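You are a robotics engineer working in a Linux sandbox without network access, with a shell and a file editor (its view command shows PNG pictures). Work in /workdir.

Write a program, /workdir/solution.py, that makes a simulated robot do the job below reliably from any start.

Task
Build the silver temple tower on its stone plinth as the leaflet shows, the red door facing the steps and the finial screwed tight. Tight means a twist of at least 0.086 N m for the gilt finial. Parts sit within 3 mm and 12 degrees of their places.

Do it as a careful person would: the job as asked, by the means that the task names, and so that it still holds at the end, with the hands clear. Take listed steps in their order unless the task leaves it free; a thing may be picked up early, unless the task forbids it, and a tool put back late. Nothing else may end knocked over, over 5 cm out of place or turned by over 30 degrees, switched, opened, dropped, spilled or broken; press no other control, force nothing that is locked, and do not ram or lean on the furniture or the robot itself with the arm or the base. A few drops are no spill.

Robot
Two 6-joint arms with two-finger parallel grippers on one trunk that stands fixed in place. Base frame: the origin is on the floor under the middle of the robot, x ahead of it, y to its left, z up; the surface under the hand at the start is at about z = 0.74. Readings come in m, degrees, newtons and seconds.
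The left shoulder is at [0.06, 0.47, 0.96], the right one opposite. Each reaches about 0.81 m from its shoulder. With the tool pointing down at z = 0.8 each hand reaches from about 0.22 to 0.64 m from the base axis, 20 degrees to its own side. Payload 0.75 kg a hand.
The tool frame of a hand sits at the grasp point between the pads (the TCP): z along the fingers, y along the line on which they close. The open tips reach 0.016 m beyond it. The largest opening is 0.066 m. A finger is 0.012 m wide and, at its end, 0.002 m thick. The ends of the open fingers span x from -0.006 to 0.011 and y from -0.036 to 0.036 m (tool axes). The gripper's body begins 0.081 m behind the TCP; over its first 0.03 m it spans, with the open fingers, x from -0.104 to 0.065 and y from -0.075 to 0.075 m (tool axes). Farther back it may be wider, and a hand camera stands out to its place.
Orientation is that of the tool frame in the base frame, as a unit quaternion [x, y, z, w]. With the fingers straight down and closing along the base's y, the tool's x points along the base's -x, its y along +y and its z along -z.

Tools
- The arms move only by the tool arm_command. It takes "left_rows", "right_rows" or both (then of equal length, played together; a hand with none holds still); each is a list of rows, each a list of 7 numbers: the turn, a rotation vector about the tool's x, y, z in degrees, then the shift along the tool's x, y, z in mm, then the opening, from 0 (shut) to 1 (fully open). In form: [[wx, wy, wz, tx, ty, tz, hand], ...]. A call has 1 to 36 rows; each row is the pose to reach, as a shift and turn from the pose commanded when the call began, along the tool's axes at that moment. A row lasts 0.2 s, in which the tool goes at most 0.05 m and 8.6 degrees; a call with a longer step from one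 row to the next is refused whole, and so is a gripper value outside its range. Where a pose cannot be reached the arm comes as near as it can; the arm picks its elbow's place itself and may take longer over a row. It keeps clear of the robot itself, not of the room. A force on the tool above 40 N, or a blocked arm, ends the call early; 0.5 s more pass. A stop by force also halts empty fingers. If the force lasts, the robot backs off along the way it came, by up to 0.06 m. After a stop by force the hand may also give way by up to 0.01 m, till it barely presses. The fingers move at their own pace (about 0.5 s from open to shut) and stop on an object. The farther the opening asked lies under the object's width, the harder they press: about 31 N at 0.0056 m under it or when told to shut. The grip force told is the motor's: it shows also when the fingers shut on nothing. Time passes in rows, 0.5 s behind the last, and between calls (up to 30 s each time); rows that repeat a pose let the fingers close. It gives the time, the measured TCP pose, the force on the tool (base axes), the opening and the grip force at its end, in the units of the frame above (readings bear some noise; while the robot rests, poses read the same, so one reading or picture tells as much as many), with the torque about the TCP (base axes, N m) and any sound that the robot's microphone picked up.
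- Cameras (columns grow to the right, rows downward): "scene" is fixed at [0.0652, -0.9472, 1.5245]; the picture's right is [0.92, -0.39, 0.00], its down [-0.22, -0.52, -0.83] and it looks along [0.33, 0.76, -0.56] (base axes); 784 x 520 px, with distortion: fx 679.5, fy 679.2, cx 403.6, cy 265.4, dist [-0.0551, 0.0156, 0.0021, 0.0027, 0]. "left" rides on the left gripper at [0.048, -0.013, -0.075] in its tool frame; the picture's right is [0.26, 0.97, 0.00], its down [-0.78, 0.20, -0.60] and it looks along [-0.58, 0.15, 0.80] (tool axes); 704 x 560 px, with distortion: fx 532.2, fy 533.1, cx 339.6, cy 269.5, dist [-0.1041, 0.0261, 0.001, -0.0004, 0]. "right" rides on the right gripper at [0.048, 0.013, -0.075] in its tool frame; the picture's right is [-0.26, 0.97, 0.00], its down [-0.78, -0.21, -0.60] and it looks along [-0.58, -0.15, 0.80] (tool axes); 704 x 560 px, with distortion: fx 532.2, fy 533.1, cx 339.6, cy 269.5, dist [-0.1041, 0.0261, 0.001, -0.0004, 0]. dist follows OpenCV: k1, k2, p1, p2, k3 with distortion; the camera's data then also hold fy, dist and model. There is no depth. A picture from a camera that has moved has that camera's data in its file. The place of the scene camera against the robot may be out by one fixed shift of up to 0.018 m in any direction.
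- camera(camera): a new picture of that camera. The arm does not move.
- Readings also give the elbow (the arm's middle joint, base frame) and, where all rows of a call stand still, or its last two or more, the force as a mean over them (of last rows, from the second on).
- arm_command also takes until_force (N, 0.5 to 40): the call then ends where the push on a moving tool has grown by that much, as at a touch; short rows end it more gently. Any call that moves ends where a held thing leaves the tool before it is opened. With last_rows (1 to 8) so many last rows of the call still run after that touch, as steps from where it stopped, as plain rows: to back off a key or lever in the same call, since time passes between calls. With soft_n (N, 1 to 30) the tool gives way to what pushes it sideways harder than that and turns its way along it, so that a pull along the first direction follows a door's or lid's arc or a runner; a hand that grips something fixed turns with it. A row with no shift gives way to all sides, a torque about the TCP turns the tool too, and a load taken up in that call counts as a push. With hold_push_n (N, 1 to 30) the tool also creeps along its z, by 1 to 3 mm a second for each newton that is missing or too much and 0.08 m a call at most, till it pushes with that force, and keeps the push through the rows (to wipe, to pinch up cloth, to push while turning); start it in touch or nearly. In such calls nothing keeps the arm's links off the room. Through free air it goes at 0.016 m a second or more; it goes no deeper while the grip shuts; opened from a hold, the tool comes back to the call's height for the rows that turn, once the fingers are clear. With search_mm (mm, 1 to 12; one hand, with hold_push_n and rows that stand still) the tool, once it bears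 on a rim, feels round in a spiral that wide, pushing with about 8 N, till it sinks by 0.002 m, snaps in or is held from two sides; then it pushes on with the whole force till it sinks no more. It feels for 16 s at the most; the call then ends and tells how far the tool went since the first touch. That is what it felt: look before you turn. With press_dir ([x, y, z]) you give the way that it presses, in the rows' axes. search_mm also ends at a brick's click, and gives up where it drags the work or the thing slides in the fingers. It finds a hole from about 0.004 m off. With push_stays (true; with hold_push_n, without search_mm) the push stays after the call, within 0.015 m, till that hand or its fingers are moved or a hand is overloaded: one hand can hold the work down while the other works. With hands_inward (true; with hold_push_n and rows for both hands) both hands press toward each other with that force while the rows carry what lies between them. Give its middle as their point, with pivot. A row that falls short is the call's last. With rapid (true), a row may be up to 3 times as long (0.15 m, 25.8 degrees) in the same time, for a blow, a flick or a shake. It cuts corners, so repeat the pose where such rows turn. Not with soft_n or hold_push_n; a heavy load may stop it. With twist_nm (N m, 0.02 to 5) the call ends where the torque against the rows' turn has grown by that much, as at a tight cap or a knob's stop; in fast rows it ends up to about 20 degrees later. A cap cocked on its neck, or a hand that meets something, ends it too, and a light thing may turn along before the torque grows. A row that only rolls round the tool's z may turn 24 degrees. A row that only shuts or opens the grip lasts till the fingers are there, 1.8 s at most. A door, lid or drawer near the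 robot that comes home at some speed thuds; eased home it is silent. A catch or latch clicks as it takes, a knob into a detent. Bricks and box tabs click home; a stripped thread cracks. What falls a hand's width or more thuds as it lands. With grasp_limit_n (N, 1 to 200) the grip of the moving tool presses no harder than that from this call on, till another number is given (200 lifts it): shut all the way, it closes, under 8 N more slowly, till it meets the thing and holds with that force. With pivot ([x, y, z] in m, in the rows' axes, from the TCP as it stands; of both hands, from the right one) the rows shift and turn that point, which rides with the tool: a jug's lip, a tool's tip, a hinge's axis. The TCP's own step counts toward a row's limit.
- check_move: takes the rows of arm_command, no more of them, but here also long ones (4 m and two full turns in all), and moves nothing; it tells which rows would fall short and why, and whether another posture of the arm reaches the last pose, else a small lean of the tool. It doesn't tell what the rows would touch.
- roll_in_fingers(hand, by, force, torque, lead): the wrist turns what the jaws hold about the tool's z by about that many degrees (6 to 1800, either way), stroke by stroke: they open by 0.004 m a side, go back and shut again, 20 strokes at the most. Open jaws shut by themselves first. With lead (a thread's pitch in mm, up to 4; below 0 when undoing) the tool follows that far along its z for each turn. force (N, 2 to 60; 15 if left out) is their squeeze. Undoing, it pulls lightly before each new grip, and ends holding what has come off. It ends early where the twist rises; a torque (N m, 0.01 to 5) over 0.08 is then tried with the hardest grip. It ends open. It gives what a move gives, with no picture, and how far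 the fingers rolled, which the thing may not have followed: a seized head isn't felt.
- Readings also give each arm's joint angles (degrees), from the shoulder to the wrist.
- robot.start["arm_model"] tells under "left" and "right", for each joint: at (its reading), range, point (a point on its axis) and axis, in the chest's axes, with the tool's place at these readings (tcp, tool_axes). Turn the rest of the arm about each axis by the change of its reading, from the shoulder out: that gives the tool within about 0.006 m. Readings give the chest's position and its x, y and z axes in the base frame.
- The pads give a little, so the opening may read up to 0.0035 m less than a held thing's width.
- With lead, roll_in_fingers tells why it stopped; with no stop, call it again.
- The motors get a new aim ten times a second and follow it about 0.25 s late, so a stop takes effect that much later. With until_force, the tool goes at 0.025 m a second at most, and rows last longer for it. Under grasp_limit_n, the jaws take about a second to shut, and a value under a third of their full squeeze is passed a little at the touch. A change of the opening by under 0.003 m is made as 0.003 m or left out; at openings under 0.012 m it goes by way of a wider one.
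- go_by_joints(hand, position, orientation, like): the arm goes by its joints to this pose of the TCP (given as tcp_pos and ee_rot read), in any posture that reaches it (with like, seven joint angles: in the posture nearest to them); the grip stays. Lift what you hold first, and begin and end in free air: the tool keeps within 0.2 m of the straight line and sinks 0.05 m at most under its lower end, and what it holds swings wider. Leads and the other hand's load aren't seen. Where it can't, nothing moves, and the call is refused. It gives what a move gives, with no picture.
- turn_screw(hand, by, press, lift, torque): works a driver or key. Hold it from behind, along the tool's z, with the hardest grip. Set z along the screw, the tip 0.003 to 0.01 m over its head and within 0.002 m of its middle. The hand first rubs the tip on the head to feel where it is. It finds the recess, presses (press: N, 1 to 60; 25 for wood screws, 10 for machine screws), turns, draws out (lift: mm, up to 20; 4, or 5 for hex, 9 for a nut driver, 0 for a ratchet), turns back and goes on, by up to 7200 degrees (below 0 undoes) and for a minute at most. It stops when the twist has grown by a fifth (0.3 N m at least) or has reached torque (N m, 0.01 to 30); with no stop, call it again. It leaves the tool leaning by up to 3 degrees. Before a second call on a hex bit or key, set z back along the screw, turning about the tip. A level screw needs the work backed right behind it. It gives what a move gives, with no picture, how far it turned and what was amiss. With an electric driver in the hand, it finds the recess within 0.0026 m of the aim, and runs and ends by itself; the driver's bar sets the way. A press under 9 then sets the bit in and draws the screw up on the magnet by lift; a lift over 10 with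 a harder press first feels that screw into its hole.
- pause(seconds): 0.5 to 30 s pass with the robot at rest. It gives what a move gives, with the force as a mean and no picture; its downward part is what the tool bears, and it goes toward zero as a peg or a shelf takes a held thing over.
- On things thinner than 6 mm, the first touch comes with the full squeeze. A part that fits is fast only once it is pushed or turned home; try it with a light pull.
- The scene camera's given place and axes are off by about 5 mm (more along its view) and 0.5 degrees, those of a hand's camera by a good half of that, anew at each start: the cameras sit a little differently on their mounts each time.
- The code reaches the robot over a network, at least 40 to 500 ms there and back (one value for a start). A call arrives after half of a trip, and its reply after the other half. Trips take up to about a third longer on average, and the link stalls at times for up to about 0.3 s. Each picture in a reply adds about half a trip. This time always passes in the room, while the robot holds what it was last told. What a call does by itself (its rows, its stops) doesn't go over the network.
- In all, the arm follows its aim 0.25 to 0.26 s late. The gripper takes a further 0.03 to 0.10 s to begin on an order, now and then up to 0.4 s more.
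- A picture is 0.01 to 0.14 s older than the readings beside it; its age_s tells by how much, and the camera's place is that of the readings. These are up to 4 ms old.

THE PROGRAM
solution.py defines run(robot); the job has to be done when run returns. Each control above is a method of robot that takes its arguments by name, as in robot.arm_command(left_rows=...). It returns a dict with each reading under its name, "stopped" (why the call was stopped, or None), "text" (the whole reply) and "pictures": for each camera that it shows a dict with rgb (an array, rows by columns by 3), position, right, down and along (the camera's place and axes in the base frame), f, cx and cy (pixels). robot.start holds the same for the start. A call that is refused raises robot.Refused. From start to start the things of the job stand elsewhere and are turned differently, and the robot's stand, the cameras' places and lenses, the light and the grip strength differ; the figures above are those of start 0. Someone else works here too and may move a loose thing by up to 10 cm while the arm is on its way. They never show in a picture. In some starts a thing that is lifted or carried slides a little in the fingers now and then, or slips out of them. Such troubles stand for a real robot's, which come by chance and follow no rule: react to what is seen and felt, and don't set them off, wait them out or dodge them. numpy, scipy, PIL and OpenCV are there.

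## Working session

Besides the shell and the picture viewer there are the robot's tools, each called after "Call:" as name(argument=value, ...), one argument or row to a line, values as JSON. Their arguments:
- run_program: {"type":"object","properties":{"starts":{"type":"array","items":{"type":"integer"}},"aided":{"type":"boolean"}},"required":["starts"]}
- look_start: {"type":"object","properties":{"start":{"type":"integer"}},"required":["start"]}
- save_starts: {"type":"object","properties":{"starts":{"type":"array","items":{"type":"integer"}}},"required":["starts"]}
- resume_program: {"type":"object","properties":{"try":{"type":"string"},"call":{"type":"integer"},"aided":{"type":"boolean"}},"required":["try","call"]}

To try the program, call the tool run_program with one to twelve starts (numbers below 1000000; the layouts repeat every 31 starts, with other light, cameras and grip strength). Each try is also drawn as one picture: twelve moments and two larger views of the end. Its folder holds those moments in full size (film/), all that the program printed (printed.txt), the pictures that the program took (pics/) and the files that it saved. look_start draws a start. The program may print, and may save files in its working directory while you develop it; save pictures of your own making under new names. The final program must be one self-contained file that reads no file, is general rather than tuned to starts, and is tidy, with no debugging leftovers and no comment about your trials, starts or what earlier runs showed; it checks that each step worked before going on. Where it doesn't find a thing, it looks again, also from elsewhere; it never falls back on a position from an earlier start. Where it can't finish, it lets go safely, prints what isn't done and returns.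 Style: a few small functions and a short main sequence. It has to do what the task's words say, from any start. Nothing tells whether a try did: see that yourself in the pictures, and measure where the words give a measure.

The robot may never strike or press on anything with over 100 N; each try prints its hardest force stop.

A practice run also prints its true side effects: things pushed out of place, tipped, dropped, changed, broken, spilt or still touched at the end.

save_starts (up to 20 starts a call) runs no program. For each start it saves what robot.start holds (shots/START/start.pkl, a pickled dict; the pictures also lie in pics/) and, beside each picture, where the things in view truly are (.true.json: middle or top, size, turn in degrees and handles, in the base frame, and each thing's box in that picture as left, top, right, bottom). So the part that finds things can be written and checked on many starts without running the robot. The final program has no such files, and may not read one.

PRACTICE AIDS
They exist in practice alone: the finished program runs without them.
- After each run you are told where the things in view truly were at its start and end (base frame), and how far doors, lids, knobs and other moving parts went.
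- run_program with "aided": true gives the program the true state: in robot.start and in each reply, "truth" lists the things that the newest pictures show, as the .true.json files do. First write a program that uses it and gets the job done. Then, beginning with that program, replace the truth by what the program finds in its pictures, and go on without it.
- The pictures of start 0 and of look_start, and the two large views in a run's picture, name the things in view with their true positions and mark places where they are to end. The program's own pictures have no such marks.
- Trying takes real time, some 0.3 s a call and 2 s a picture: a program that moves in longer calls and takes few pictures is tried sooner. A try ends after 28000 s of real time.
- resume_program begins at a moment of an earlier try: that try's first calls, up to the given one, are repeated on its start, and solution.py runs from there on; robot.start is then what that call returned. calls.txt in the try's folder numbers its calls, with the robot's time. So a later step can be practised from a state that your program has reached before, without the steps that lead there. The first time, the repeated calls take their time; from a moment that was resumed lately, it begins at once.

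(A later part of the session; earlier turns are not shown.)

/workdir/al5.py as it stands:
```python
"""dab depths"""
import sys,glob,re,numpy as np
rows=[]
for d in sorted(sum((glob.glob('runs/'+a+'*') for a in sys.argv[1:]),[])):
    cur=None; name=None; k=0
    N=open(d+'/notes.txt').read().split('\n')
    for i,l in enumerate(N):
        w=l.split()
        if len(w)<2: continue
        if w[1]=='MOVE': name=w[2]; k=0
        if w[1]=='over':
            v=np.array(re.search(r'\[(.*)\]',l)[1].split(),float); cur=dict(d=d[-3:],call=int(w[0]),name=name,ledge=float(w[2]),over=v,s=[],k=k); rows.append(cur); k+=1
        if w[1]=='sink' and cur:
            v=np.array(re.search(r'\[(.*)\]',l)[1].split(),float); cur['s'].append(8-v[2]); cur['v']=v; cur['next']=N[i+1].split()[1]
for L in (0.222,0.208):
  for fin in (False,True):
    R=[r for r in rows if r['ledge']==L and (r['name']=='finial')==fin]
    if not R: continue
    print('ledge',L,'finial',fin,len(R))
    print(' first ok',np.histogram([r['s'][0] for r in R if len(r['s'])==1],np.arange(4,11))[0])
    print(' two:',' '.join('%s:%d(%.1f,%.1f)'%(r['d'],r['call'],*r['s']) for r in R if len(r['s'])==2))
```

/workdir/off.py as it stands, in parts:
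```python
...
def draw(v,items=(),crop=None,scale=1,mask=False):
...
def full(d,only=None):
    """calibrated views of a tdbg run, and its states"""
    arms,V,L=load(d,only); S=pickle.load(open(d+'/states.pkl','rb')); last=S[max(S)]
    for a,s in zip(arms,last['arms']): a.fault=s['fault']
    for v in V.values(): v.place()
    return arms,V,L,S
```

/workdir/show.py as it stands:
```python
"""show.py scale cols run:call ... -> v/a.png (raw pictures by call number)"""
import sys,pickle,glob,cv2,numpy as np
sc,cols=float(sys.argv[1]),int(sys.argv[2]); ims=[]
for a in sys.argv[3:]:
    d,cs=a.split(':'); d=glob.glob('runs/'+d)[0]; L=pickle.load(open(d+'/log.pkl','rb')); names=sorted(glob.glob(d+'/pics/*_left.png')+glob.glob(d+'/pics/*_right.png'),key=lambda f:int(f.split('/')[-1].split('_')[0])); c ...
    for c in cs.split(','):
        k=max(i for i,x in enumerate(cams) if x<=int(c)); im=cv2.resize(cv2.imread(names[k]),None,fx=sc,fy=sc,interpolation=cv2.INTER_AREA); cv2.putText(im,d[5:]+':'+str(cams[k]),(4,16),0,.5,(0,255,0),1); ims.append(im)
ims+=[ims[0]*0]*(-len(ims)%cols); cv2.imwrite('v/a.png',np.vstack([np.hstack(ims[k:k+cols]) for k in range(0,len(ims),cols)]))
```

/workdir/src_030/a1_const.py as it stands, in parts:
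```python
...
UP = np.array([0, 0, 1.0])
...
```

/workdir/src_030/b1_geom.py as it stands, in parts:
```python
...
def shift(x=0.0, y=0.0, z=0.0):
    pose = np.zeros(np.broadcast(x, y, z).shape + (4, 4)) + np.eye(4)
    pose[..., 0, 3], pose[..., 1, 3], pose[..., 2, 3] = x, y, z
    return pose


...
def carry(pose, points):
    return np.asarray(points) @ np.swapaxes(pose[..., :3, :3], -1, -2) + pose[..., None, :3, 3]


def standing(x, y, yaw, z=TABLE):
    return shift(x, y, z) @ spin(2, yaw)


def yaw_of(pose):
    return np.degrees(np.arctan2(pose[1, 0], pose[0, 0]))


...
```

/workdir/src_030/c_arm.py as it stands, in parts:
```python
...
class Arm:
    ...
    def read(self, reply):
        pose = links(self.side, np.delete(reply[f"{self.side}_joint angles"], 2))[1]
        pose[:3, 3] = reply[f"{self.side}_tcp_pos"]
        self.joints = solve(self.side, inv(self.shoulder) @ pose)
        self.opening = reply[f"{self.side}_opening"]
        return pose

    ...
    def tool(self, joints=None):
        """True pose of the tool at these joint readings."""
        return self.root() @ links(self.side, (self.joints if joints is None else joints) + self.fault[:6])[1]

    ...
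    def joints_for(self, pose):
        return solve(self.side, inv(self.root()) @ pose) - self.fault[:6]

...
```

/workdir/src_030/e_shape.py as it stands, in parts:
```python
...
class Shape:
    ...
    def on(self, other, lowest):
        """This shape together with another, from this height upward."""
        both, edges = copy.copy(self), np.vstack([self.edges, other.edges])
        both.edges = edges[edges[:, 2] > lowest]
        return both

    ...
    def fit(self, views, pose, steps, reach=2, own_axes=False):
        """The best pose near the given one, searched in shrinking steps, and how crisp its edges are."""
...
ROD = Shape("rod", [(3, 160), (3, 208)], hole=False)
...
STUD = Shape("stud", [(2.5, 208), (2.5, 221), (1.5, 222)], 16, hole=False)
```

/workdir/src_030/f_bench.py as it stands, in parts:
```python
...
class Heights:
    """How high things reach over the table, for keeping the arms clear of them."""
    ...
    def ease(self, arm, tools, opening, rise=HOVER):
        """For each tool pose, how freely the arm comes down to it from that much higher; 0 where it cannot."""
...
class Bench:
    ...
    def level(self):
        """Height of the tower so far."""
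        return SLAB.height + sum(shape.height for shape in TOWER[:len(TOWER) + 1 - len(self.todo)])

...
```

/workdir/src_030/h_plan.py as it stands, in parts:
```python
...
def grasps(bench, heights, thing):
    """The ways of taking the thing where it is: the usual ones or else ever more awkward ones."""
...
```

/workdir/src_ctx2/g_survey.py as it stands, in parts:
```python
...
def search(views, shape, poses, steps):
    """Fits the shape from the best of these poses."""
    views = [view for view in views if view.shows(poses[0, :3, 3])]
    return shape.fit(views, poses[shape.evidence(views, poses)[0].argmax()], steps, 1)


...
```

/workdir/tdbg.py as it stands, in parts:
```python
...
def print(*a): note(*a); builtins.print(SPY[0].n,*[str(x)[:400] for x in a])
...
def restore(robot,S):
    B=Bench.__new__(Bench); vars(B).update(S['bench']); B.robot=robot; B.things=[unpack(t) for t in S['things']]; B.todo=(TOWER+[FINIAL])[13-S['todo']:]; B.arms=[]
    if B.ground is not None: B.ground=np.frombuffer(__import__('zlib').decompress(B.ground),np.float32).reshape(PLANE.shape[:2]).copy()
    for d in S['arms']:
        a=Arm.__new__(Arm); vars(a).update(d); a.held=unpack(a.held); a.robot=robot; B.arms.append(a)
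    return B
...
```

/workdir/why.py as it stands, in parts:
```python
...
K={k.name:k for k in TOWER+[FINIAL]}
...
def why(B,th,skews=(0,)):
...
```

```bash
cd /workdir && for r in 223 216; do echo == $r; grep "MOVE\| over \| sink \| rod \| held " runs/030_start$r/notes.txt | cut -c1-110 | head -62; done
```

```text
== 223
  44 MOVE spacer left tilt 15 0 [0.362 0.151 0.746] -> [0.32 0.18 0.74]
  77 MOVE terrace right tilt 37 0 [ 0.59  -0.188  0.747] -> [0.402 0.08  0.768]
  88 held [-2.2 -1.4 -0.3 -0.  -0.4 -0. ] 0.82
  93 held [-0.1 -0.3  0.2 -0.   0.3 -0. ] 1.41
  95 held [-0.1  0.   0.2  0.   0.3 -0. ] 1.32
  95 rod [-0.052 -0.019] [ 0.057 -0.048] [-0.6 -0.1] 0.96
  99 held [ 0.  -0.  -0.2 -0.  -0.1 -0. ] 1.29
 100 over 0.222 [ 0.2  0.1 -0.1  0.1  0.1 -0. ]
 101 sink 0.214 [-0.3  0.2  6.6  0.3  0.7  0. ]
 102 sink 0.214 [-0.5  0.   6.4  0.3  0.6  0. ]
 108 over 0.222 [-0.1  0.1 -0.6 -0.   0.2 -0.1]
 109 sink 0.214 [-0.7 -0.7  6.2  0.3  0.6 -0.2]
 110 sink 0.214 [-0.6 -0.9  6.1  0.3  0.4 -0.2]
 113 over 0.222 [-0.2  0.1 -0.9  0.   0.   0.3]
 114 sink 0.214 [ 0.  -0.6  6.7  0.2  0.2  0.4]
 115 sink 0.214 [-0.1 -0.8  6.6  0.1  0.1  0.3]
 119 over 0.222 [-0.2  0.3 -0.3  0.1  0.2  0.1]
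 120 sink 0.214 [-0.1 -0.3  7.3  0.1  0.3  0. ]
 121 sink 0.214 [ 1.2 -0.8  7.6 -0.  -0.1  0. ]
 129 over 0.222 [-0.6  1.   0.7  0.4  0.  -0.1]
 130 sink 0.214 [-0.6 -0.2  6.   0.5  0.5 -0.1]
 131 sink 0.214 [ 0.2 -0.7 -3.7  0.9  1.  -0.1]
 132 held [-0.2  0.   0.2  0.   0.6  0. ] 1.36
 135 over 0.208 [ 0.1 -0.3  0.3  0.1 -0.1  0. ]
 136 sink 0.2 [-0.2 -1.5 -0.7  0.4  0.8 -0.1]
 155 MOVE shrine room left tilt -20 0 [0.53  0.1   0.755] -> [0.52 0.08 0.74]
 174 MOVE shrine room left tilt 37 0 [0.52  0.08  0.755] -> [0.402 0.081 0.782]
 184 held [ 0.6 -0.   0.6 -0.  -0.4  0. ] 1.33
 189 held [0.  0.  0.1 0.  0.1 0. ] 1.34
 191 held [ 0.  -0.   0.1 -0.  -0.   0. ] 1.5
 191 rod [0.025 0.   ] [-0.034 -0.029] [ 0.2 -0.4] 1.07
 195 held [-0.1 -0.  -0.1 -0.  -0.   0. ] 1.42
 199 over 0.222 [ 0.1 -0.2 -0.4  0.3 -0.   0.3]
 200 sink 0.214 [-0.1 -0.   1.3 -0.6 -0.8  0.3]
 201 held [ 0.  -0.  -0.1  0.   0.  -0. ] 1.43
 206 over 0.208 [ 0.2 -0.3 -0.  -0.   0.   0.2]
 207 sink 0.2 [-0.1 -0.5  1.  -0.8 -0.7  0.2]
 217 MOVE widest roof left tilt 37 0 [0.476 0.189 0.748] -> [0.403 0.081 0.812]
 228 held [ 0.3 -0.1  1.4  0.   0.9  0. ] 0.83
 233 held [-0.   0.   0.   0.   0.1  0. ] 0.79
 235 held [ 0.  0. -0.  0.  0. -0.] 0.71
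 235 rod [0.052 0.019] [-0.033 -0.056] [-0.6 -0.6] 0.83
 241 held [ 0.  0. -0. -0. -0. -0.] 0.75
 248 over 0.222 [ 0.4 -1.2 -1.6 -0.4 -0.1  0.2]
 249 sink 0.214 [ 0.  -1.6 -0.6 -1.4 -0.8  0.3]
 250 held [ 0. -0. -0.  0.  0. -0.] 0.74
 251 over 0.208 [ 0.4 -0.1 -0.6 -0.2 -0.1 -0.1]
 252 sink 0.2 [-0.1  0.   2.3 -1.  -0.7 -0.3]
 261 MOVE spacer right tilt 37 0 [ 0.496 -0.005  0.746] -> [0.403 0.081 0.829]
 272 held [-2.4 -1.4 -2.6 -0.  -0.6  0. ] 1.35
 275 held [-0.4 -0.2  1.  -0.   1.4 -0. ] 1.24
 277 held [ 0.3  0.1  0.1 -0.  -2.1 -0. ] 0.92
 277 rod [0.004 0.025] [-0.006 -0.034] [-1.4 -0.8] 1.02
 280 held [-0.3 -0.1  0.6 -0.   1.8  0. ] 1.08
 287 over 0.222 [ 0.3  0.9 -0.5  0.1  0.4  0.1]
 288 sink 0.214 [1.1 0.8 6.9 0.3 0.5 0.1]
 289 sink 0.214 [ 2.3 -0.1  7.2  0.2  0.1 -0.1]
 297 over 0.222 [-0.7  1.3 -1.4 -0.   0.4 -0. ]
 298 sink 0.214 [-0.7  0.6  5.9  0.   0.7 -0. ]
 299 sink 0.214 [-0.3  0.3  6.   0.1  0.5 -0.1]
 307 over 0.222 [ 0.3 -0.3  0.   0.   0.1  0.1]
 308 sink 0.214 [ 0.3 -0.9  6.2  0.2  0.4  0.1]
== 216
  44 MOVE narrow roof left tilt 15 0 [0.361 0.046 0.748] -> [ 0.345 -0.045  0.74 ]
  82 MOVE terrace right tilt 37 0 [ 0.577 -0.047  0.747] -> [0.397 0.076 0.768]
 100 held [-2.4  0.3 -0.3  0.   0.   0. ] 1.57
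 105 held [-0.1  0.   0.   0.   0.2 -0. ] 1.54
 107 held [-0. -0. -0. -0.  0.  0.] 1.55
 107 rod [-0.027  0.048] [ 0.065 -0.055] [1.  0.7] 0.71
 113 held [ 0.  -0.   0.   0.  -0.1 -0. ] 1.58
 114 over 0.222 [-0.  -0.2 -0.6  0.   0.2  0.2]
 115 sink 0.214 [0.8 1.4 5.2 0.5 0.4 0.5]
 116 sink 0.214 [1.6 1.3 5.5 0.7 0.2 0.4]
 121 over 0.222 [-0.2 -0.4 -0.1  0.1  0.2 -0.3]
 122 sink 0.214 [ 0.5 -0.9  7.1  0.5  0.3 -0.4]
 123 sink 0.214 [ 1.5 -1.2  7.1  0.9  0.2 -0.3]
 129 over 0.222 [ 0.   0.1  0.3 -0.2  0.1  0.1]
 130 sink 0.214 [-0.7  0.2 -1.5  0.6  1.   0. ]
 131 held [-0.   0.   0.  -0.   0.1 -0. ] 1.6
 133 over 0.208 [ 0.3 -0.4  0.3 -0.2  0.1  0. ]
 134 sink 0.2 [-0.4  0.3  0.5  0.9  0.8 -0. ]
 152 MOVE shrine room right tilt 37 0 [ 0.483 -0.096  0.755] -> [0.397 0.078 0.782]
 162 held [-3.1  0.3 -0.7 -0.   0.3 -0. ] 1.59
 167 held [ 0. -0.  0. -0. -0. -0.] 1.28
 169 held [ 0.   0.1 -0.1  0.   0.  -0. ] 1.67
 169 rod [-0.012  0.022] [ 0.057 -0.048] [0.6 0.6] 1.08
 171 held [-0.  -0.1  0.1  0.  -0.  -0. ] 1.52
 175 over 0.222 [ 0.   0.1 -0.7 -0.  -0.   0. ]
 176 sink 0.214 [ 0.4  0.2  5.8  0.4  0.4 -0. ]
 177 sink 0.214 [ 0.8  0.1  6.   0.5  0.2 -0.1]
 185 over 0.222 [ 0.9  0.4  1.5 -0.3 -0.2 -0.2]
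 186 sink 0.214 [ 2.2 -0.9  7.2  0.  -0.1 -0.3]
 187 sink 0.214 [ 3.5 -1.7  7.5  0.  -0.5 -0.4]
 192 over 0.222 [-0.4 -0.4 -0.7 -0.4  0.1 -0. ]
 193 sink 0.214 [ 0.2 -0.9  5.7 -0.1  0.3  0. ]
 194 sink 0.214 [ 0.7 -1.8  5.7 -0.1  0.1  0.2]
 198 over 0.222 [ 0.4 -0.  -0.5 -0.2 -0.   0.2]
 199 sink 0.214 [ 1.4 -1.   7.5  0.1 -0.   0.1]
 200 sink 0.214 [ 2.1 -1.6  7.4  0.2 -0.2  0. ]
 208 over 0.222 [ 1.1 -1.   0.8 -0.3 -0.1 -0.2]
 209 sink 0.214 [ 1.2 -0.5 -1.2  0.7  0.7  0.1]
 210 held [ 0.1  0.  -0.1 -0.   0.   0. ] 1.4
 217 over 0.208 [ 0.4 -0.5  2.8 -0.2 -0.2 -0.3]
 218 sink 0.2 [ 0.4  0.4 -2.2  0.9  0.9 -0.1]
 228 MOVE widest roof right tilt 37 0 [0.282 0.081 0.748] -> [0.397 0.076 0.812]
 236 held [-0.3 -0.3  0.4  0.9 -0.   0. ] 0.81
 239 held [-0.1  0.  -0.1  0.1  0.  -0. ] 0.73
 241 held [ 0.  -0.   0.1 -0.1 -0.   0. ] 0.74
 241 rod [-0.027  0.048] [-0.07  -0.026] [1.4 2.1] 0.93
 248 held [ 0.   0.1 -0.2  0.3  0.  -0. ] 0.92
 255 over 0.222 [ 0.7 -0.2 -0.5 -0.1 -0.3 -0. ]
 256 sink 0.214 [ 1.2 -0.   8.1 -0.1 -0.  -0. ]
 257 sink 0.214 [ 2.5  2.   8.   0.6  0.2 -0.2]
 265 over 0.222 [ 0.9 -0.5 -1.  -0.2  0.1 -0. ]
 266 sink 0.214 [ 1.8  0.3  8.  -0.1  0.4 -0. ]
 267 sink 0.214 [ 2.5  1.7  8.2  0.3  0.5 -0.1]
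 275 over 0.222 [-1.8 -1.4 -2.3 -0.4  0.4  0. ]
 276 sink 0.214 [-0.5 -1.4 -0.9 -1.1  0.9 -0.2]
 277 held [-0. -0.  0.  0. -0. -0.] 0.99
 284 over 0.208 [ 0.3  0.2 -1.   0.  -0.2  0.1]
 285 sink 0.2 [-0.2 -0.  -1.  -1.   0.7  0.3]
 294 MOVE spacer left tilt 33 0 [0.59  0.065 0.746] -> [0.398 0.077 0.829]
 309 held [-0.4 -0.3  0.8  0.2 -0.  -0. ] 0.98
 312 held [-0.1  0.3 -0.9  2.1  0.  -0. ] 1.1
 314 held [-0.1  0.1 -0.3  0.4  0.  -0. ] 0.9
```

```bash
cd /workdir && cat al2.py; cat al.py | head -40
```

```text
"""al2.py run name call_of_rod_note : per view estimates against truth"""
from why import *
import re
def case(d,c):
    N=open(d+'/notes.txt').read().splitlines(); k=[i for i,n in enumerate(N) if ' rod [' in n and int(n.split()[0])<=c][-1]
    calls=[int(n.split()[0]) for n in N[k-3:k]+N[k+1:k+2]]
    mv=[m for m in N[:k] if ' MOVE ' in m][-1]; name=re.search(r'MOVE (.*) (left|right)',mv)[1]; sh=K[name]
    arms,V,L,S=full(d,only=calls); B=restore(d,calls[0]); return B,sh,[V[c] for c in calls]
if __name__=='__main__':
  ims=[]
  for a in sys.argv[1:]:
    d,c=a.split(':'); d=glob.glob('runs/'+d)[0]; B,sh,vs=case(d,int(c)); print(a,sh.name,vs[0].arm.fault.round(3))
    end=STUD.on(CAP,.205) if sh is FINIAL else STUD.on(ROD,B.level())
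    both,q=end.fit(vs[1:3],B.plinth,[.001,.001,0,0,0,0],5); free,q2=end.fit(vs[1:3],both,[.0005,.0005,.002,0,0,0],4)
    for v in vs[1:]:
        T=v.truth; part=[t for t in T if t['centre'][2]>.965 and ('silver' in t['name'] or 'gilt' in t['name'])][0]
        tw=np.mean([t['centre'] for t in T if .77<t['centre'][2]<.96 and ('silver' in t['name'] or 'gilt' in t['name'])] or [[0,0,0]],0)
        yaw=yaw_of(B.plinth); g=standing(*part['centre'][:2],yaw,part['centre'][2]-sh.height/2)
        tool=v.arm.tool(v.joints); g[:2,3]+= (both[:2,3]-tw[:2]) if tw.any() else 0
        p,qp=sh.fit([v],g,[.0015,.0015,.002,0,0,2],3); mid=carry(p,[UP*sh.height/2])[0]
        one,q1=end.fit([v],both,[.0005,.0005,0,0,0,0],4)
        print('  part est-true',((mid-part['centre'])*1e3).round(1),round(qp,2),'rod(one view)-both',((one-both)[:2,3]*1e3).round(1),round(q1,2),'eye',((v.eye-both[:3,3])*1e3).round(0),v.joints.round(0))
        ims.append(draw(v,[(end,both),(sh,p)],(both[:3,3]+UP*.225,480),1.6))
    print('  rod est-true',((both[:3,3]-tw)[:2]*1e3).round(1),'free z',((free-both)[:3,3]*1e3).round(1),round(q,2),round(q2,2))
  cv2.imwrite('v/a.png',np.vstack([np.hstack(ims[k:k+3]) for k in range(0,len(ims),3)]))
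"""alignment just before the first dab: true part - true rod, per threading"""
import pickle,glob,sys,re,numpy as np
np.set_printoptions(precision=1,suppress=True,linewidth=200)
rows=[]
for d in sorted(sum([glob.glob('runs/%s*'%a) for a in sys.argv[1:]],[])):
    L=pickle.load(open(d+'/log.pkl','rb')); N=open(d+'/notes.txt').read().splitlines(); C={l[1]:l for l in L[1:]}
    for k,n in enumerate(N):
        if ' rod [' not in n: continue
        mv=[m for m in N[:k] if ' MOVE ' in m][-1]; name,side,tilt=re.search(r'MOVE (.*) (left|right) tilt (\S+)',mv).groups()
        nxt=N[k+1]
        if ' held ' not in nxt: continue
        c=int(nxt.split()[0]); T=C[c][3].get('truth') or []
        part=[t for t in T if t['centre'][2]>.965 and ('silver' in t['name'] or 'gilt' in t['name'])]
        sinks=[]
        for m in N[k+2:]:
            if ' sink 0.214' in m: sinks.append(m[m.index('['):])
            else: break
        after=N[k+2+len(sinks)] if k+2+len(sinks)<len(N) else ''
        fail=any('Trying' in m for m in N[k+2:k+6+len(sinks)])
        if len(sinks)>1 or fail or (sinks and float(sinks[0].strip('[]').split()[2])>1.5):
            print(d[-3:],c,name,side,tilt,len(sinks),sinks[:1],after[10:],'FAIL'*fail,[(t['centre'],t['tilt']) for t in part],[t['centre'] for t in T if .77<t['centre'][2]<.96 and 'silver' in t['name']][-1:])
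        rows.append(len(sinks))
print(np.bincount(rows))
```

```bash
cd /workdir && python3 al2.py 030_start223:277 030_start223:560 030_start216:169 030_start169:200 2>&1 | cut -c1-220; cat v/k2a.txt | awk '{print $1,$9,$13,$15}' | tr '\n' ';'
```

```text
030_start223:277 spacer [-0.139 -0.252 -0.654  0.969 -0.097  1.022  0.    -0.001 -0.002  0.146  0.536  0.001 -0.    -0.006 -0.007 -0.013 -0.016]
  part est-true [ 1.9  2.1 -0.1] 1.19 rod(one view)-both [-0.3 -0.2] 0.97 eye [ 18.  13. 353.] [ 55.  49.  32.  16.  67. 150.]
  part est-true [ 2.   2.1 -1.4] 0.89 rod(one view)-both [-0.1  0.6] 0.85 eye [  7. -48. 351.] [ 52.  31.  65.  21.  53. 140.]
  part est-true [ 2.1  2.1 -0.4] 0.98 rod(one view)-both [ 2.4 -1.7] -0.68 eye [ 12. -11. 349.] [ 54.  40.  49.  17.  61. 146.]
  rod est-true [1.8 2.1] free z [0.  0.  1.3] 0.89 0.91
030_start223:560 narrow roof [-0.139 -0.252 -0.654  0.969 -0.097  1.022  0.    -0.001 -0.002  0.146  0.536  0.001 -0.    -0.006 -0.007 -0.013 -0.016]
  part est-true [3.  2.3 0.5] 0.33 rod(one view)-both [0. 0.] 0.99 eye [-29. -26. 353.] [ 57.  31.  63.  15.  57. 148.]
  part est-true [3.1 2.4 1.1] 0.69 rod(one view)-both [-0.4  0.4] 0.92 eye [ 55. -48. 353.] [ 48.  40.  49.  20.  63. 140.]
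  part est-true [2.9 2.1 0.1] 0.43 rod(one view)-both [-2.1 -3.2] -0.13 eye [ 12. -12. 346.] [ 54.  40.  50.  17.  60. 146.]
  rod est-true [2.6 2.4] free z [-0.   0.   0.1] 0.96 0.96
030_start216:169 shrine room [-0.617 -0.291  0.265  0.324  3.883  0.174  0.001 -0.001 -0.001 -0.102  0.24  -0.     0.003  0.002 -0.074 -0.243 -0.176]
  part est-true [-7.2 -2.8 -0.1] 1.58 rod(one view)-both [-0.1 -0.4] 1.33 eye [  0.   7. 346.] [ 54.  46.  36.  23.  65. 138.]
  part est-true [-7.9 -3.   0.7] 1.68 rod(one view)-both [-0.7  1. ] 0.84 eye [ 72. -64. 349.] [ 44.  44.  40.  29.  68. 126.]
  part est-true [-6.9 -3.3  0.4] 1.57 rod(one view)-both [ 1.6 -1.3] -0.96 eye [ 13. -14. 343.] [ 52.  43.  43.  25.  63. 133.]
  rod est-true [-7.3 -3.6] free z [0. 0. 1.] 0.98 1.01
030_start169:200 shrine room [-1.046  0.029 -0.023  1.855  1.661  1.445  0.002 -0.    -0.001 -0.045 -0.052 -0.     0.    -0.005  0.072 -0.261 -0.18 ]
  part est-true [ 0.2 -0.7 -0.9] 0.68 rod(one view)-both [-0.5 -0.4] 1.18 eye [ 15.  11. 353.] [ 55.  35.  58.  23.  55. 135.]
  part est-true [ 0.6 -0.5  0.9] 1.64 rod(one view)-both [0.4 0.5] 1.01 eye [-24. -43. 353.] [ 55.  20.  82.  27.  47. 130.]
  part est-true [ 0.5 -0.9  0.1] 1.17 rod(one view)-both [1.2 0.3] -1.11 eye [ 12. -15. 349.] [ 54.  30.  67.  26.  52. 131.]
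  rod est-true [ 1.3 -0.5] free z [ 0.  -0.1  2.5] 1.1 1.11
025_start125 0 2.6 ;025_start126 0 1.2 ;025_start127 0 3.4 ;025_start128 0 4.6 ;025_start129 0 2.3 ;025_start130 0 1.9 ;025_start131 0 3.1 ;025_start132 0 1.9 ;025_start133 0 2.2 ;025_start134 1 2.0 ;
```

```bash
cd /workdir && cat >> al5.py <<'EOF'
F=[r for r in rows if r['ledge']==.222 and r['k']==0 and r['s']]
e=np.array([np.hypot(*r['over'][:2]) for r in F]); ok=np.array([max(r['s'])>5 for r in F])
for a,b in zip((0,.25,.5,.8,1.2),(.25,.5,.8,1.2,9)): m=(e>=a)&(e<b); print(a,b,m.sum(),ok[m].sum())
import collections
c=collections.defaultdict(list); 
for i,r in enumerate(rows):
    if r['ledge']==.222 and r['s'] and max(r['s'])>5: c[r['d']].append(r['k'])
for k,v in c.items(): print(k,v)
EOF
python3 al5.py 030 | tail -17; for r in 169 223 216 213; do grep MOVE runs/030_start$r/notes.txt | grep -v "0.74 *\]$" | awk '{for(i=1;i<=NF;i++) if($i=="tilt") printf "%s%s ",substr($(i-1),1,1),$(i+1)}'; echo; done
```

```text
 two: 169:526(2.4,11.5) 169:684(0.2,0.5) 169:690(0.5,0.8) 169:1079(4.4,10.5) 174:302(3.2,4.0) 174:697(2.3,11.6) 213:442(3.4,10.2) 216:810(1.9,7.5) 223:730(4.2,4.6) 223:955(0.9,1.8) 223:959(1.1,6.5) 224:204(4.5,11.1) 224:403(4.3,11.0) 225:504(4.7,10.0) 227:96(4.6,11.0) 227:221(-0.1,9.3) 227:501(1.4,9.8) 230:616(4.7,10.8)
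0 0.25 34 25
0.25 0.5 51 46
0.5 0.8 21 16
0.8 1.2 17 10
1.2 9 17 9
169 [2, 4, 0, 0, 4, 1, 1, 1, 0, 4, 0, 2, 0]
174 [0, 0, 0, 0, 0, 0, 0, 0, 2, 0, 2, 0, 0]
213 [0, 0, 0, 0, 2, 0, 0, 2, 0, 2, 2]
216 [2, 4, 2, 0, 2, 0, 0, 0, 0, 0, 0, 4, 0, 0]
223 [4, 0, 0, 6, 0, 0, 0, 0, 4, 4, 6, 0, 1]
224 [0, 0, 0, 0, 0, 0]
225 [0, 0, 0, 0, 0, 0, 0, 0, 0, 0, 0, 0]
226 [0, 0, 0, 0, 0, 0, 0, 0, 0, 0, 0, 0, 0]
227 [0, 0, 1, 0, 0, 0, 0, 0, 0, 0, 0, 0]
228 [0, 0, 0, 0, 0, 0, 0, 0, 0, 0, 0, 0, 0]
230 [0, 0, 0, 0, 0, 0, 0, 0, 0, 0, 0, 0, 2]
r37 r37 l37 l33 l37 r37 r37 r37 r40 l37 r37 r33 l37 l40 l37 l0 
r37 l37 l37 r37 l37 l37 l37 l33 r37 r37 r37 r37 l37 l0 
r37 r37 r37 l33 r37 l37 l37 l37 r40 r37 l37 r37 r37 r15 l0 
r15 r40 r37 r37 r40 r37 r33 r40 r33 r40 r33 r40 r40 r40 r15 r0 
```

```bash
cd /workdir && cat > al6.py <<'EOF'
"""al6.py run:call(rod note): truth of part and tower at each held picture, with estimates"""
from al2 import *
for a in sys.argv[1:]:
    d,c=a.split(':'); d=glob.glob('runs/'+d)[0]; c=int(c)
    N=open(d+'/notes.txt').read().splitlines(); k=[i for i,n in enumerate(N) if ' rod [' in n and int(n.split()[0])<=c][-1]
    calls=[int(n.split()[0]) for n in N[k-3:k]]+[int(n.split()[0]) for n in N[k+1:k+40] if ' held ' in n][:2]
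    mv=[m for m in N[:k] if ' MOVE ' in m][-1]; sh=K[re.search(r'MOVE (.*) (left|right)',mv)[1]]
    arms,V,L,S=full(d,only=calls); B=restore(d,calls[0]); vs=[V[c] for c in calls]
    end=STUD.on(ROD,B.level()); both,q=end.fit(vs[1:3],B.plinth,[.001,.001,0,0,0,0],5); print(a,sh.name,'rod est',both[:2,3]*1e3,'yaw',yaw_of(both).round())
    ims=[]
    for c,v in zip(calls,vs):
        T=v.truth; part=[t for t in T if t['centre'][2]>.95 and ('silver' in t['name'] or 'gilt' in t['name'])]
        pl=[t for t in T if 'plinth' in t['name']]; rod=[(standing(*t['centre'][:2],t['yaw'])@shift(y=.009))[:2,3] for t in pl]
        g=standing(*part[0]['centre'][:2],yaw_of(both),part[0]['centre'][2]-sh.height/2)
        p,qp=sh.fit([v],g,[.0015,.0015,.002,0,0,2],5); p,qp=sh.fit([v],p,[.0005,.0005,.001,1,1,1],1); mid=carry(p,[UP*sh.height/2])[0]
        print(c,'true part',[(t['centre'],t['tilt']) for t in part],'true rod',rod,[t['tilt'] for t in pl],'est',mid,p[:2,2]*57,'in tool',(inv(v.arm.tool(v.joints))@p)[:3,3]*1e3)
        ims.append(draw(v,[(end,both),(sh,p)],(both[:3,3]+UP*.225,480),1.6))
    cv2.imwrite('v/a.png',np.hstack(ims[1:]))
EOF
python3 al6.py 030_start216:169 030_start223:560 030_start223:95 2>&1 | cut -c1-250
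```

```text
030_start216:169 shrine room rod est [397.6603  78.4241] yaw 93.0
Traceback (most recent call last):
  File "/workdir/al6.py", line 14, in <module>
    g=standing(*part[0]['centre'][:2],yaw_of(both),part[0]['centre'][2]-sh.height/2)
                ~~~~^^^
IndexError: list index out of range
```

```bash
cd /workdir && sed -i "s/for c,v in zip(calls,vs):/for c,v in list(zip(calls,vs))[1:]:/; s/np.hstack(ims\[1:\])/np.vstack([np.hstack(ims[:2]),np.hstack(ims[2:])])/" al6.py && python3 al6.py 030_start216:169 030_start223:560 030_start223:95 2>&1 | cut -c1-250
```

```text
030_start216:169 shrine room rod est [397.6603  78.4241] yaw 93.0
167 true part [([0.393, 0.104, 0.993], 0)] true rod [array([0.405 , 0.0815])] [0] est [0.3857 0.1011 0.9929] [0.2378 0.5674] in tool [-8.4854 -0.4991 21.3336]
169 true part [([0.465, 0.034, 0.995], 0)] true rod [array([0.405 , 0.0815])] [0] est [0.457  0.031  0.9957] [ 0.6765 -0.0597] in tool [-8.4825 -0.7233 21.3141]
171 true part [([0.406, 0.083, 0.989], 0)] true rod [array([0.405 , 0.0815])] [0] est [0.3991 0.0796 0.9894] [0.0505 0.6267] in tool [-8.4732 -0.4463 21.3025]
210 true part [([0.406, 0.082, 0.968], 1)] true rod [array([0.405 , 0.0815])] [0] est [0.3992 0.0791 0.9684] [0.9938 0.8069] in tool [-8.4364 -0.4853 21.3407]
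030_start223:560 narrow roof rod est [402.1075  80.9909] yaw 172.0
556 true part [([0.358, 0.064, 0.989], 3)] true rod [array([0.3996, 0.0791])] [0] est [0.361  0.0662 0.99  ] [1.2024 2.0435] in tool [-3.7311  1.7429 17.7412]
558 true part [([0.442, 0.045, 0.989], 1)] true rod [array([0.3996, 0.0791])] [0] est [0.4451 0.0474 0.99  ] [1.0545 0.1188] in tool [-3.8062  1.6551 17.7769]
561 true part [([0.399, 0.082, 0.983], 1)] true rod [array([0.3996, 0.0791])] [0] est [0.402  0.084  0.9837] [ 1.0645 -0.0691] in tool [-3.8539  1.6944 17.9055]
602 true part [([0.399, 0.081, 0.964], 10)] true rod [array([0.3996, 0.0791])] [0] est [0.4013 0.083  0.9653] [3.4617 3.8437] in tool [-3.1145  1.371  16.7683]
030_start223:95 terrace rod est [401.4375  79.9209] yaw 171.0
93 true part [([0.348, 0.061, 0.984], 1)] true rod [array([0.3996, 0.0781])] [0] est [0.3508 0.0624 0.9839] [-0.3681  0.7958] in tool [-4.7947  1.8244 17.6788]
95 true part [([0.456, 0.031, 0.986], 0)] true rod [array([0.3996, 0.0781])] [0] est [0.4589 0.0333 0.9863] [-0.2487  0.4377] in tool [-4.7681  1.7543 17.5447]
99 true part [([0.398, 0.08, 0.981], 0)] true rod [array([0.3996, 0.0781])] [0] est [0.4007 0.0826 0.9812] [-0.3084  0.1194] in tool [-4.7937  1.8466 17.6807]
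132 true part [([0.398, 0.079, 0.958], 2)] true rod [array([0.3996, 0.0781])] [0] est [0.401  0.081  0.9579] [0.5658 1.1147] in tool [-4.8023  1.8512 17.5654]
```

```bash
cd /workdir && cat >> al6.py <<'EOF'
    inhand=inv(vs[-2].arm.tool(vs[-2].joints))@sh.fit([vs[-2]],vs[-2].arm.tool(vs[-2].joints)@inv(v.arm.tool(v.joints))@p,[.0005,.0005,.001,1,1,1],1)[0]; arm=v.arm
    for l in L[1:]:
        if calls[-2]-1<=l[1]<=calls[-1] and l[0]!='camera':
            arm.read(l[3]); P=arm.tool()@inhand; print(l[1],((P-both)[:3,3]*1e3).round(1),(P[:2,2]*57).round(1),[n[5:75] for n in N if n.split()[0]==str(l[1])])
EOF
python3 al6.py 030_start216:169 2>&1 | cut -c1-250
```

```text
030_start216:169 shrine room rod est [397.6603  78.4241] yaw 93.0
167 true part [([0.393, 0.104, 0.993], 0)] true rod [array([0.405 , 0.0815])] [0] est [0.3857 0.1011 0.9929] [0.2378 0.5674] in tool [-8.4854 -0.4991 21.3336]
169 true part [([0.465, 0.034, 0.995], 0)] true rod [array([0.405 , 0.0815])] [0] est [0.457  0.031  0.9957] [ 0.6765 -0.0597] in tool [-8.4825 -0.7233 21.3141]
171 true part [([0.406, 0.083, 0.989], 0)] true rod [array([0.405 , 0.0815])] [0] est [0.3991 0.0796 0.9894] [0.0505 0.6267] in tool [-8.4732 -0.4463 21.3025]
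210 true part [([0.406, 0.082, 0.968], 1)] true rod [array([0.405 , 0.0815])] [0] est [0.3992 0.0791 0.9684] [0.9938 0.8069] in tool [-8.4364 -0.4853 21.3407]
170 [ -0.6   0.  233.5] [0.3 0.6] []
172 [ -0.9  -0.  223.8] [0.6 0.2] []
173 [ -0.9  -0.2 224.2] [0.5 0.1] []
174 [ -0.3   0.3 227. ] [ 0.6 -0.1] []
175 [ -0.4  -0.  225.2] [ 0.5 -0. ] ['over 0.222 [ 0.   0.1 -0.7 -0.  -0.   0. ]']
176 [ -0.5   0.4 219.7] [0.8 0.4] ['sink 0.214 [ 0.4  0.2  5.8  0.4  0.4 -0. ]']
177 [ -0.4   0.8 219.9] [1.  0.2] ['sink 0.214 [ 0.8  0.1  6.   0.5  0.2 -0.1]']
178 [ -1.5  -1.6 221.8] [0.8 0.8] []
179 [  1.6  -0.6 228.2] [ 0.1 -0. ] []
180 [  1.1  -1.1 223.6] [0.7 0.3] []
181 [  2.1   0.7 228. ] [ 0.2 -0.2] []
182 [  1.6  -0.5 225.4] [ 0.4 -0. ] []
183 [  1.   -0.5 225.7] [0.7 0. ] []
184 [  2.4  -0.2 223.5] [0.6 0.2] []
185 [  1.3   0.9 227.4] [ 0.2 -0.2] ['over 0.222 [ 0.9  0.4  1.5 -0.3 -0.2 -0.2]']
186 [  2.5   2.2 221.1] [ 0.5 -0.1] ['sink 0.214 [ 2.2 -0.9  7.2  0.  -0.1 -0.3]']
187 [  3.2   3.5 221.4] [ 0.5 -0.5] ['sink 0.214 [ 3.5 -1.7  7.5  0.  -0.5 -0.4]']
188 [  1.9   0.3 223.8] [0.6 0. ] []
189 [ -1.7   0.4 224. ] [0.5 0.2] []
190 [ -1.7   0.3 224.4] [0.5 0.2] []
191 [ -2.5   0.4 224.8] [ 0.7 -0.1] []
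192 [ -1.9  -0.4 225.3] [0.1 0.1] ['over 0.222 [-0.4 -0.4 -0.7 -0.4  0.1 -0. ]']
193 [ -1.4   0.3 219.6] [0.4 0.3] ['sink 0.214 [ 0.2 -0.9  5.7 -0.1  0.3  0. ]']
194 [ -0.5   0.8 219.7] [0.3 0.1] ['sink 0.214 [ 0.7 -1.8  5.7 -0.1  0.1  0.2]']
195 [ -2.9   0.8 227.3] [0.3 0. ] []
196 [  0.4   2.  225.1] [ 0.3 -0. ] []
197 [  0.7   2.1 225.3] [ 0.3 -0. ] []
198 [  0.7   2.1 225.4] [ 0.3 -0. ] ['over 0.222 [ 0.4 -0.  -0.5 -0.2 -0.   0.2]']
199 [  1.6   3.2 221.5] [ 0.6 -0. ] ['sink 0.214 [ 1.4 -1.   7.5  0.1 -0.   0.1]']
200 [  2.2   3.9 221.4] [ 0.6 -0.2] ['sink 0.214 [ 2.1 -1.6  7.4  0.2 -0.2  0. ]']
201 [  0.5   1.3 225.8] [0.6 0. ] []
202 [  0.3  -1.9 225.9] [ 0.2 -0.1] []
203 [ -0.5  -2.7 225.7] [0.3 0. ] []
204 [ -2.2  -1.8 225.4] [ 0.5 -0. ] []
205 [ -0.1  -3.7 224.3] [0.6 0.2] []
206 [ -0.3  -0.2 226.2] [ 0.5 -0. ] []
207 [ -0.3  -0.3 227. ] [ 0.2 -0.2] []
208 [ -0.4  -0.6 226.7] [ 0.2 -0.1] ['over 0.222 [ 1.1 -1.   0.8 -0.3 -0.1 -0.2]']
209 [ -0.8  -0.5 212.7] [1.2 0.7] ['sink 0.214 [ 1.2 -0.5 -1.2  0.7  0.7  0.1]']
```

```bash
cd /workdir && cat > k3.py <<'EOF'
from why import *
B=restore('runs/030_start169',1338)
th=B.things[0]; print(B.plinth[:2,3],yaw_of(B.plinth),th.pose[:3,3])
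H=Heights(B,th)
g=grasps(B,H,th); print(len(g))
for m in g: 
    T=th.pose@m.hand; print(m.arm.side,m.askew,np.degrees(np.arcsin(T[2,0])).round(),m.arm.joints_for(T).round(),m.ease, H.ease(m.arm,T,m.opening))
why(B,th,(0,30,60))
EOF
python3 k3.py;  python3 show.py 1 2 030_start169:1283,1288
```

```text
[0.3686 0.0565] 179.25 [0.2993 0.0556 0.74  ]
0
finial [0.299 0.056 0.758] 0
l    0 BgSgFg BgSgFg BgSgFg BgSgFg BgSgFg BgSgFg BgFg   BgFg   BsFg   BsFg   BgFg   
l   30 BgFg   BgSgFg BgSgFg BgSgFg BgSgFg BgSgFg BgFg   BgFg   BgFg   BsFg   BgFg   
l   60 BgFg   BgFg   BgFg   BgFg   BgFg   BgSgFg BgFg   BgFg   BgFg   BsFg   BgFg   
l   90 Fg     BgFg   BgFg   BgFg   BgFg   BgSgFg BgSgFg BgFg   BgFg   q2=73  q2=85  
l  120 q4=180 q4=179 q5=4   BgFg   BgFg   BgSgFg BgSgFg BgSgFg BgSgFg q2=82  q2=85  
l  150 BsFg   BsFg   BgFg   BgFg   BgFg   BgSgFg BgSgFg BgSgFg BgSgFg q2=73  q2=85  
l -180 BsFg   Fg     BgFg   Bg     Bg     BgSg   BgSgFg BgSgFg BgSgFg BgSgFg q2=68  
l -150 BsFg   BsFg   BgFg   BgFg   BgFg   BgSgFg BgSgFg BgSgFg BgSgFg BgSgFg BgFg   
l -120 BsFg   BgFg   BgFg   BgFg   BgFg   BgSgFg BgFg   BgFg   BgSgFg BgFg   BgFg   
l  -90 q2=84  q2=72  BgFg   BgFg   BgSgFg BgSgFg BgFg   BgFg   BgFg   BgFg   BgFg   
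l  -30 q2=84  q2=72  BgSgFg BgSgFg BgSgFg BgSgFg BgFg   BgFg   BgFg   BsFg   BgFg   
r    0 q2=84  q2=82  q2=80  q2=79  BgSgFg BgSgFg BgFg   BgFg   BsFg   BsFg   BgFg   
r   30 q2=84  q2=82  q2=80  q2=79  q2=76  BgSgFg BgFg   BgFg   BgFg   BsFg   BgFg   
r   60 q2=84  q2=82  q2=80  q2=79  q2=78  q6=-175q6=-174BgFg   BgFg   q5=3   q4=-160
r   90 q2=84  q2=82  q2=80  q2=79  q2=78  BgSgFg BgFg   BgFg   BgFg   BgFg   BgFg   
r  120 q2=84  q2=82  q2=80  q2=79  q2=69  BgSgFg BgFg   BgFg   BgFg   BgFg   BgFg   
r  150 q2=85  q2=80  q2=70  BgFg   BgFg   BgSgFg BgSgFg BgSgFg BgSgFg BgSgFg q2=71  
r -180 BsFg   Fg     BgFg   Bg     Bg     BgSg   BgSgFg q2=79  q2=81  q2=83  q2=85  
r -150 BsFg   BsFg   BgFg   BgFg   BgFg   BgSgFg q2=76  q2=79  q2=81  q2=82  q2=84  
r -120 q5=13  q5=3   BgFg   BgFg   BgFg   BgSgFg q2=78  q2=79  q2=81  q2=82  q2=84  
r  -90 Fg     BgFg   BgFg   BgFg   BgFg   BgSgFg q2=78  q2=79  q2=81  q2=82  q2=84  
r  -60 BgFg   BgFg   BgFg   BgFg   BgFg   BgSgFg q2=69  q2=79  q2=81  q2=82  q2=84  
r  -30 q2=71  BgSgFg BgSgFg BgSgFg BgSgFg BgSgFg BgFg   BgFg   q2=71  q2=81  q2=85  
```

```bash
cd /workdir && cat dr.py; python3 dr.py 025 027 029 030 | cut -c1-220; cat v/k2a.txt | awk '{print $1,$9,$13,$15}' | tr '\n' ';'
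```

```text
"""drops: where the held thing left the hand and how it came to rest"""
import pickle,glob,sys,re,numpy as np
for d in sorted(sum([glob.glob('runs/%s*'%a) for a in sys.argv[1:]],[])):
    L=pickle.load(open(d+'/log.pkl','rb')); N=open(d+'/notes.txt').read().splitlines(); C={l[1]:l for l in L[1:]}
    for k,n in enumerate(N):
        if 'Trying' in n and ('left the' in n or 'leaves' in n or 'slip' in n or 'no longer' in n or 'lost' in n or 'between the pads' in n):
            c=int(n.split()[0]); mv=[m for m in N[:k] if ' MOVE ' in m][-1]; name=re.search(r'MOVE (.*) (left|right)',mv); side=name[2]
            l=C[c] if C[c][0]!='camera' else C[c-1]; z=l[3][side+'_tcp_pos']
            res=[]
            for l in L[1:]:
                if l[0]=='camera' and c<l[1]<c+60:
                    res+=[(t['name'][:22],tuple(t['centre']),t['tilt']) for t in l[3].get('truth') or [] if name[1].split()[0] in t['name'] and t['centre'][2]<.8 and (t['tilt']>3 or 'spacer' not in t['name'])]
            print(d[-3:],c,name[1],mv.split('tilt')[1][:4],'z',z,n[22:70],'|',sorted(set(res))[:2])
128 488 widest roof  40  z [0.4847, 0.059, 0.8728] stopped in row 16 (left hand): the held thing le | [('widest silver roof', (0.493, 0.041, 0.748), 0)]
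128 1252 crown block  33  z [0.2674, -0.2247, 0.7731] the crown block is not between the pads, which a | [('silver crown block', (0.278, -0.222, 0.745), 0)]
131 347 wide roof  37  z [0.4397, -0.1024, 0.9957] stopped in row 16 (right hand): the held thing l | [('wide silver roof', (0.347, -0.007, 0.749), 180)]
133 922 finial  0 0 z [0.2247, 0.0095, 0.7854] the finial is not between the pads, which are 0  | [('gilt finial', (0.217, 0.019, 0.749), 90)]
133 990 finial  0 0 z [0.2268, -0.0019, 0.7646] the finial is not between the pads, which are 0  | [('gilt finial', (0.215, 0.023, 0.749), 90)]
135 467 spacer  37  z [0.3434, 0.3036, 0.7524] the spacer is not between the pads, which are 0  | []
168 181 widest roof  37  z [0.4965, 0.3047, 0.8202] stopped in row 6 (left hand): the held thing lef | [('widest silver roof', (0.481, 0.302, 0.748), 0)]
168 377 spacer  37  z [0.5961, 0.4132, 0.7516] the spacer is not between the pads, which are 0  | []
168 586 narrow roof  40  z [0.4293, -0.0268, 0.9682] stopped in row 7 (left hand): the held thing lef | [('narrow silver roof', (0.402, -0.092, 0.748), 0), ('narrowest silver roof', (0.356, -0.034, 0.748), 0)]
170 549 crown block  37  z [0.3761, 0.0873, 0.9936] stopped in row 16 (left hand): the held thing le | []
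171 74 narrowest roof  15  z [0.4986, 0.1236, 0.8069] stopped in row 18 (left hand): the held thing le | [('narrowest silver roof', (0.568, 0.254, 0.748), 0)]
173 415 wide roof  37  z [0.2878, -0.207, 0.8958] stopped in row 7 (right hand): the held thing le | [('wide silver roof', (0.275, -0.204, 0.748), 0)]
173 566 medium roof  15  z [0.4227, 0.178, 0.8136] stopped in row 5 (left hand): the held thing lef | [('medium silver roof', (0.421, 0.182, 0.748), 0)]
174 614 narrow roof  15  z [0.2602, -0.1841, 0.7573] the narrow roof is not between the pads, which a | [('narrow silver roof', (0.222, -0.266, 0.748), 0), ('narrowest silver roof', (0.448, -0.166, 0.748), 0)]
176 165 terrace  37  z [0.5154, -0.2185, 0.814] stopped in row 9 (right hand): the held thing le | [('silver terrace', (0.522, -0.224, 0.747), 0)]
176 281 shrine room  40  z [0.3125, 0.1734, 0.818] stopped in row 7 (right hand): the held thing le | [('silver shrine room', (0.311, 0.177, 0.755), 0)]
211 321 wide roof  33  z [0.29, -0.1398, 0.8097] stopped in row 5 (left hand): the held thing lef | [('wide silver roof', (0.3, -0.143, 0.748), 0)]
212 503 medium roof  37  z [0.3839, 0.2136, 0.7571] the medium roof is not between the pads, which a | [('medium silver roof', (0.442, 0.231, 0.748), 0)]
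213 237 widest roof  40  z [0.3445, 0.146, 0.8082] stopped in row 8 (right hand): the held thing le | [('widest silver roof', (0.358, 0.153, 0.748), 0)]
213 306 widest roof  40  z [0.4041, -0.1787, 0.9924] stopped in row 8 (right hand): the held thing le | [('widest silver roof', (0.321, -0.193, 0.759), 172)]
214 197 widest roof  40  z [0.5278, 0.0428, 0.7539] the widest roof is not between the pads, which a | [('widest silver roof', (0.586, -0.049, 0.748), 0)]
216 380 wide roof  37  z [0.3896, -0.1709, 0.7987] stopped in row 5 (right hand): the held thing le | [('wide silver roof', (0.391, -0.184, 0.748), 0)]
217 205 spacer  15  z [0.2628, -0.0119, 0.7617] the spacer is not between the pads, which are 0  | []
219 138 shrine room  37  z [0.3586, 0.1596, 0.8298] stopped in row 8 (left hand): the held thing lef | [('silver shrine room', (0.338, 0.173, 0.755), 0)]
222 76 terrace  40  z [0.5973, -0.0217, 0.7548] the terrace is not between the pads, which are 0 | [('silver terrace', (0.524, -0.005, 0.747), 0)]
222 382 wide roof  37  z [0.4511, -0.0225, 0.9573] stopped in row 10 (right hand): the held thing l | [('wide silver roof', (0.51, -0.084, 0.748), 0)]
169 282 widest roof  37  z [0.4722, 0.2769, 0.8146] stopped in row 6 (left hand): the held thing lef | [('widest silver roof', (0.486, 0.273, 0.748), 0)]
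213 235 shrine room  37  z [0.364, 0.128, 0.8244] stopped in row 8 (right hand): the held thing le | [('silver shrine room', (0.379, 0.123, 0.755), 0)]
213 573 medium roof  15  z [0.5811, 0.2067, 0.8089] stopped in row 6 (left hand): the held thing lef | [('medium silver roof', (0.589, 0.198, 0.748), 0)]
025_start125 0 2.6 ;025_start126 0 1.2 ;025_start127 0 3.4 ;025_start128 0 4.6 ;025_start129 0 2.3 ;025_start130 0 1.9 ;025_start131 0 3.1 ;025_start132 0 1.9 ;025_start133 0 2.2 ;025_start134 1 2.0 ;025_start135 0 1.4 ;025_start136 0 2.8 ;026_start13 0 3.7 ;026_start14 0 4.2 ;026_start15 0 3.4 ;026_start17 0 2.6 ;026_start18 0 2.6 ;026_start19 1 3.6 ;026_start21 2 6.7 ;026_start22 0 2.2 ;026_start23 0 1.8 ;026_start25 0 2.4 ;026_start26 0 2.0 ;026_start29 1 1.5 ;
```

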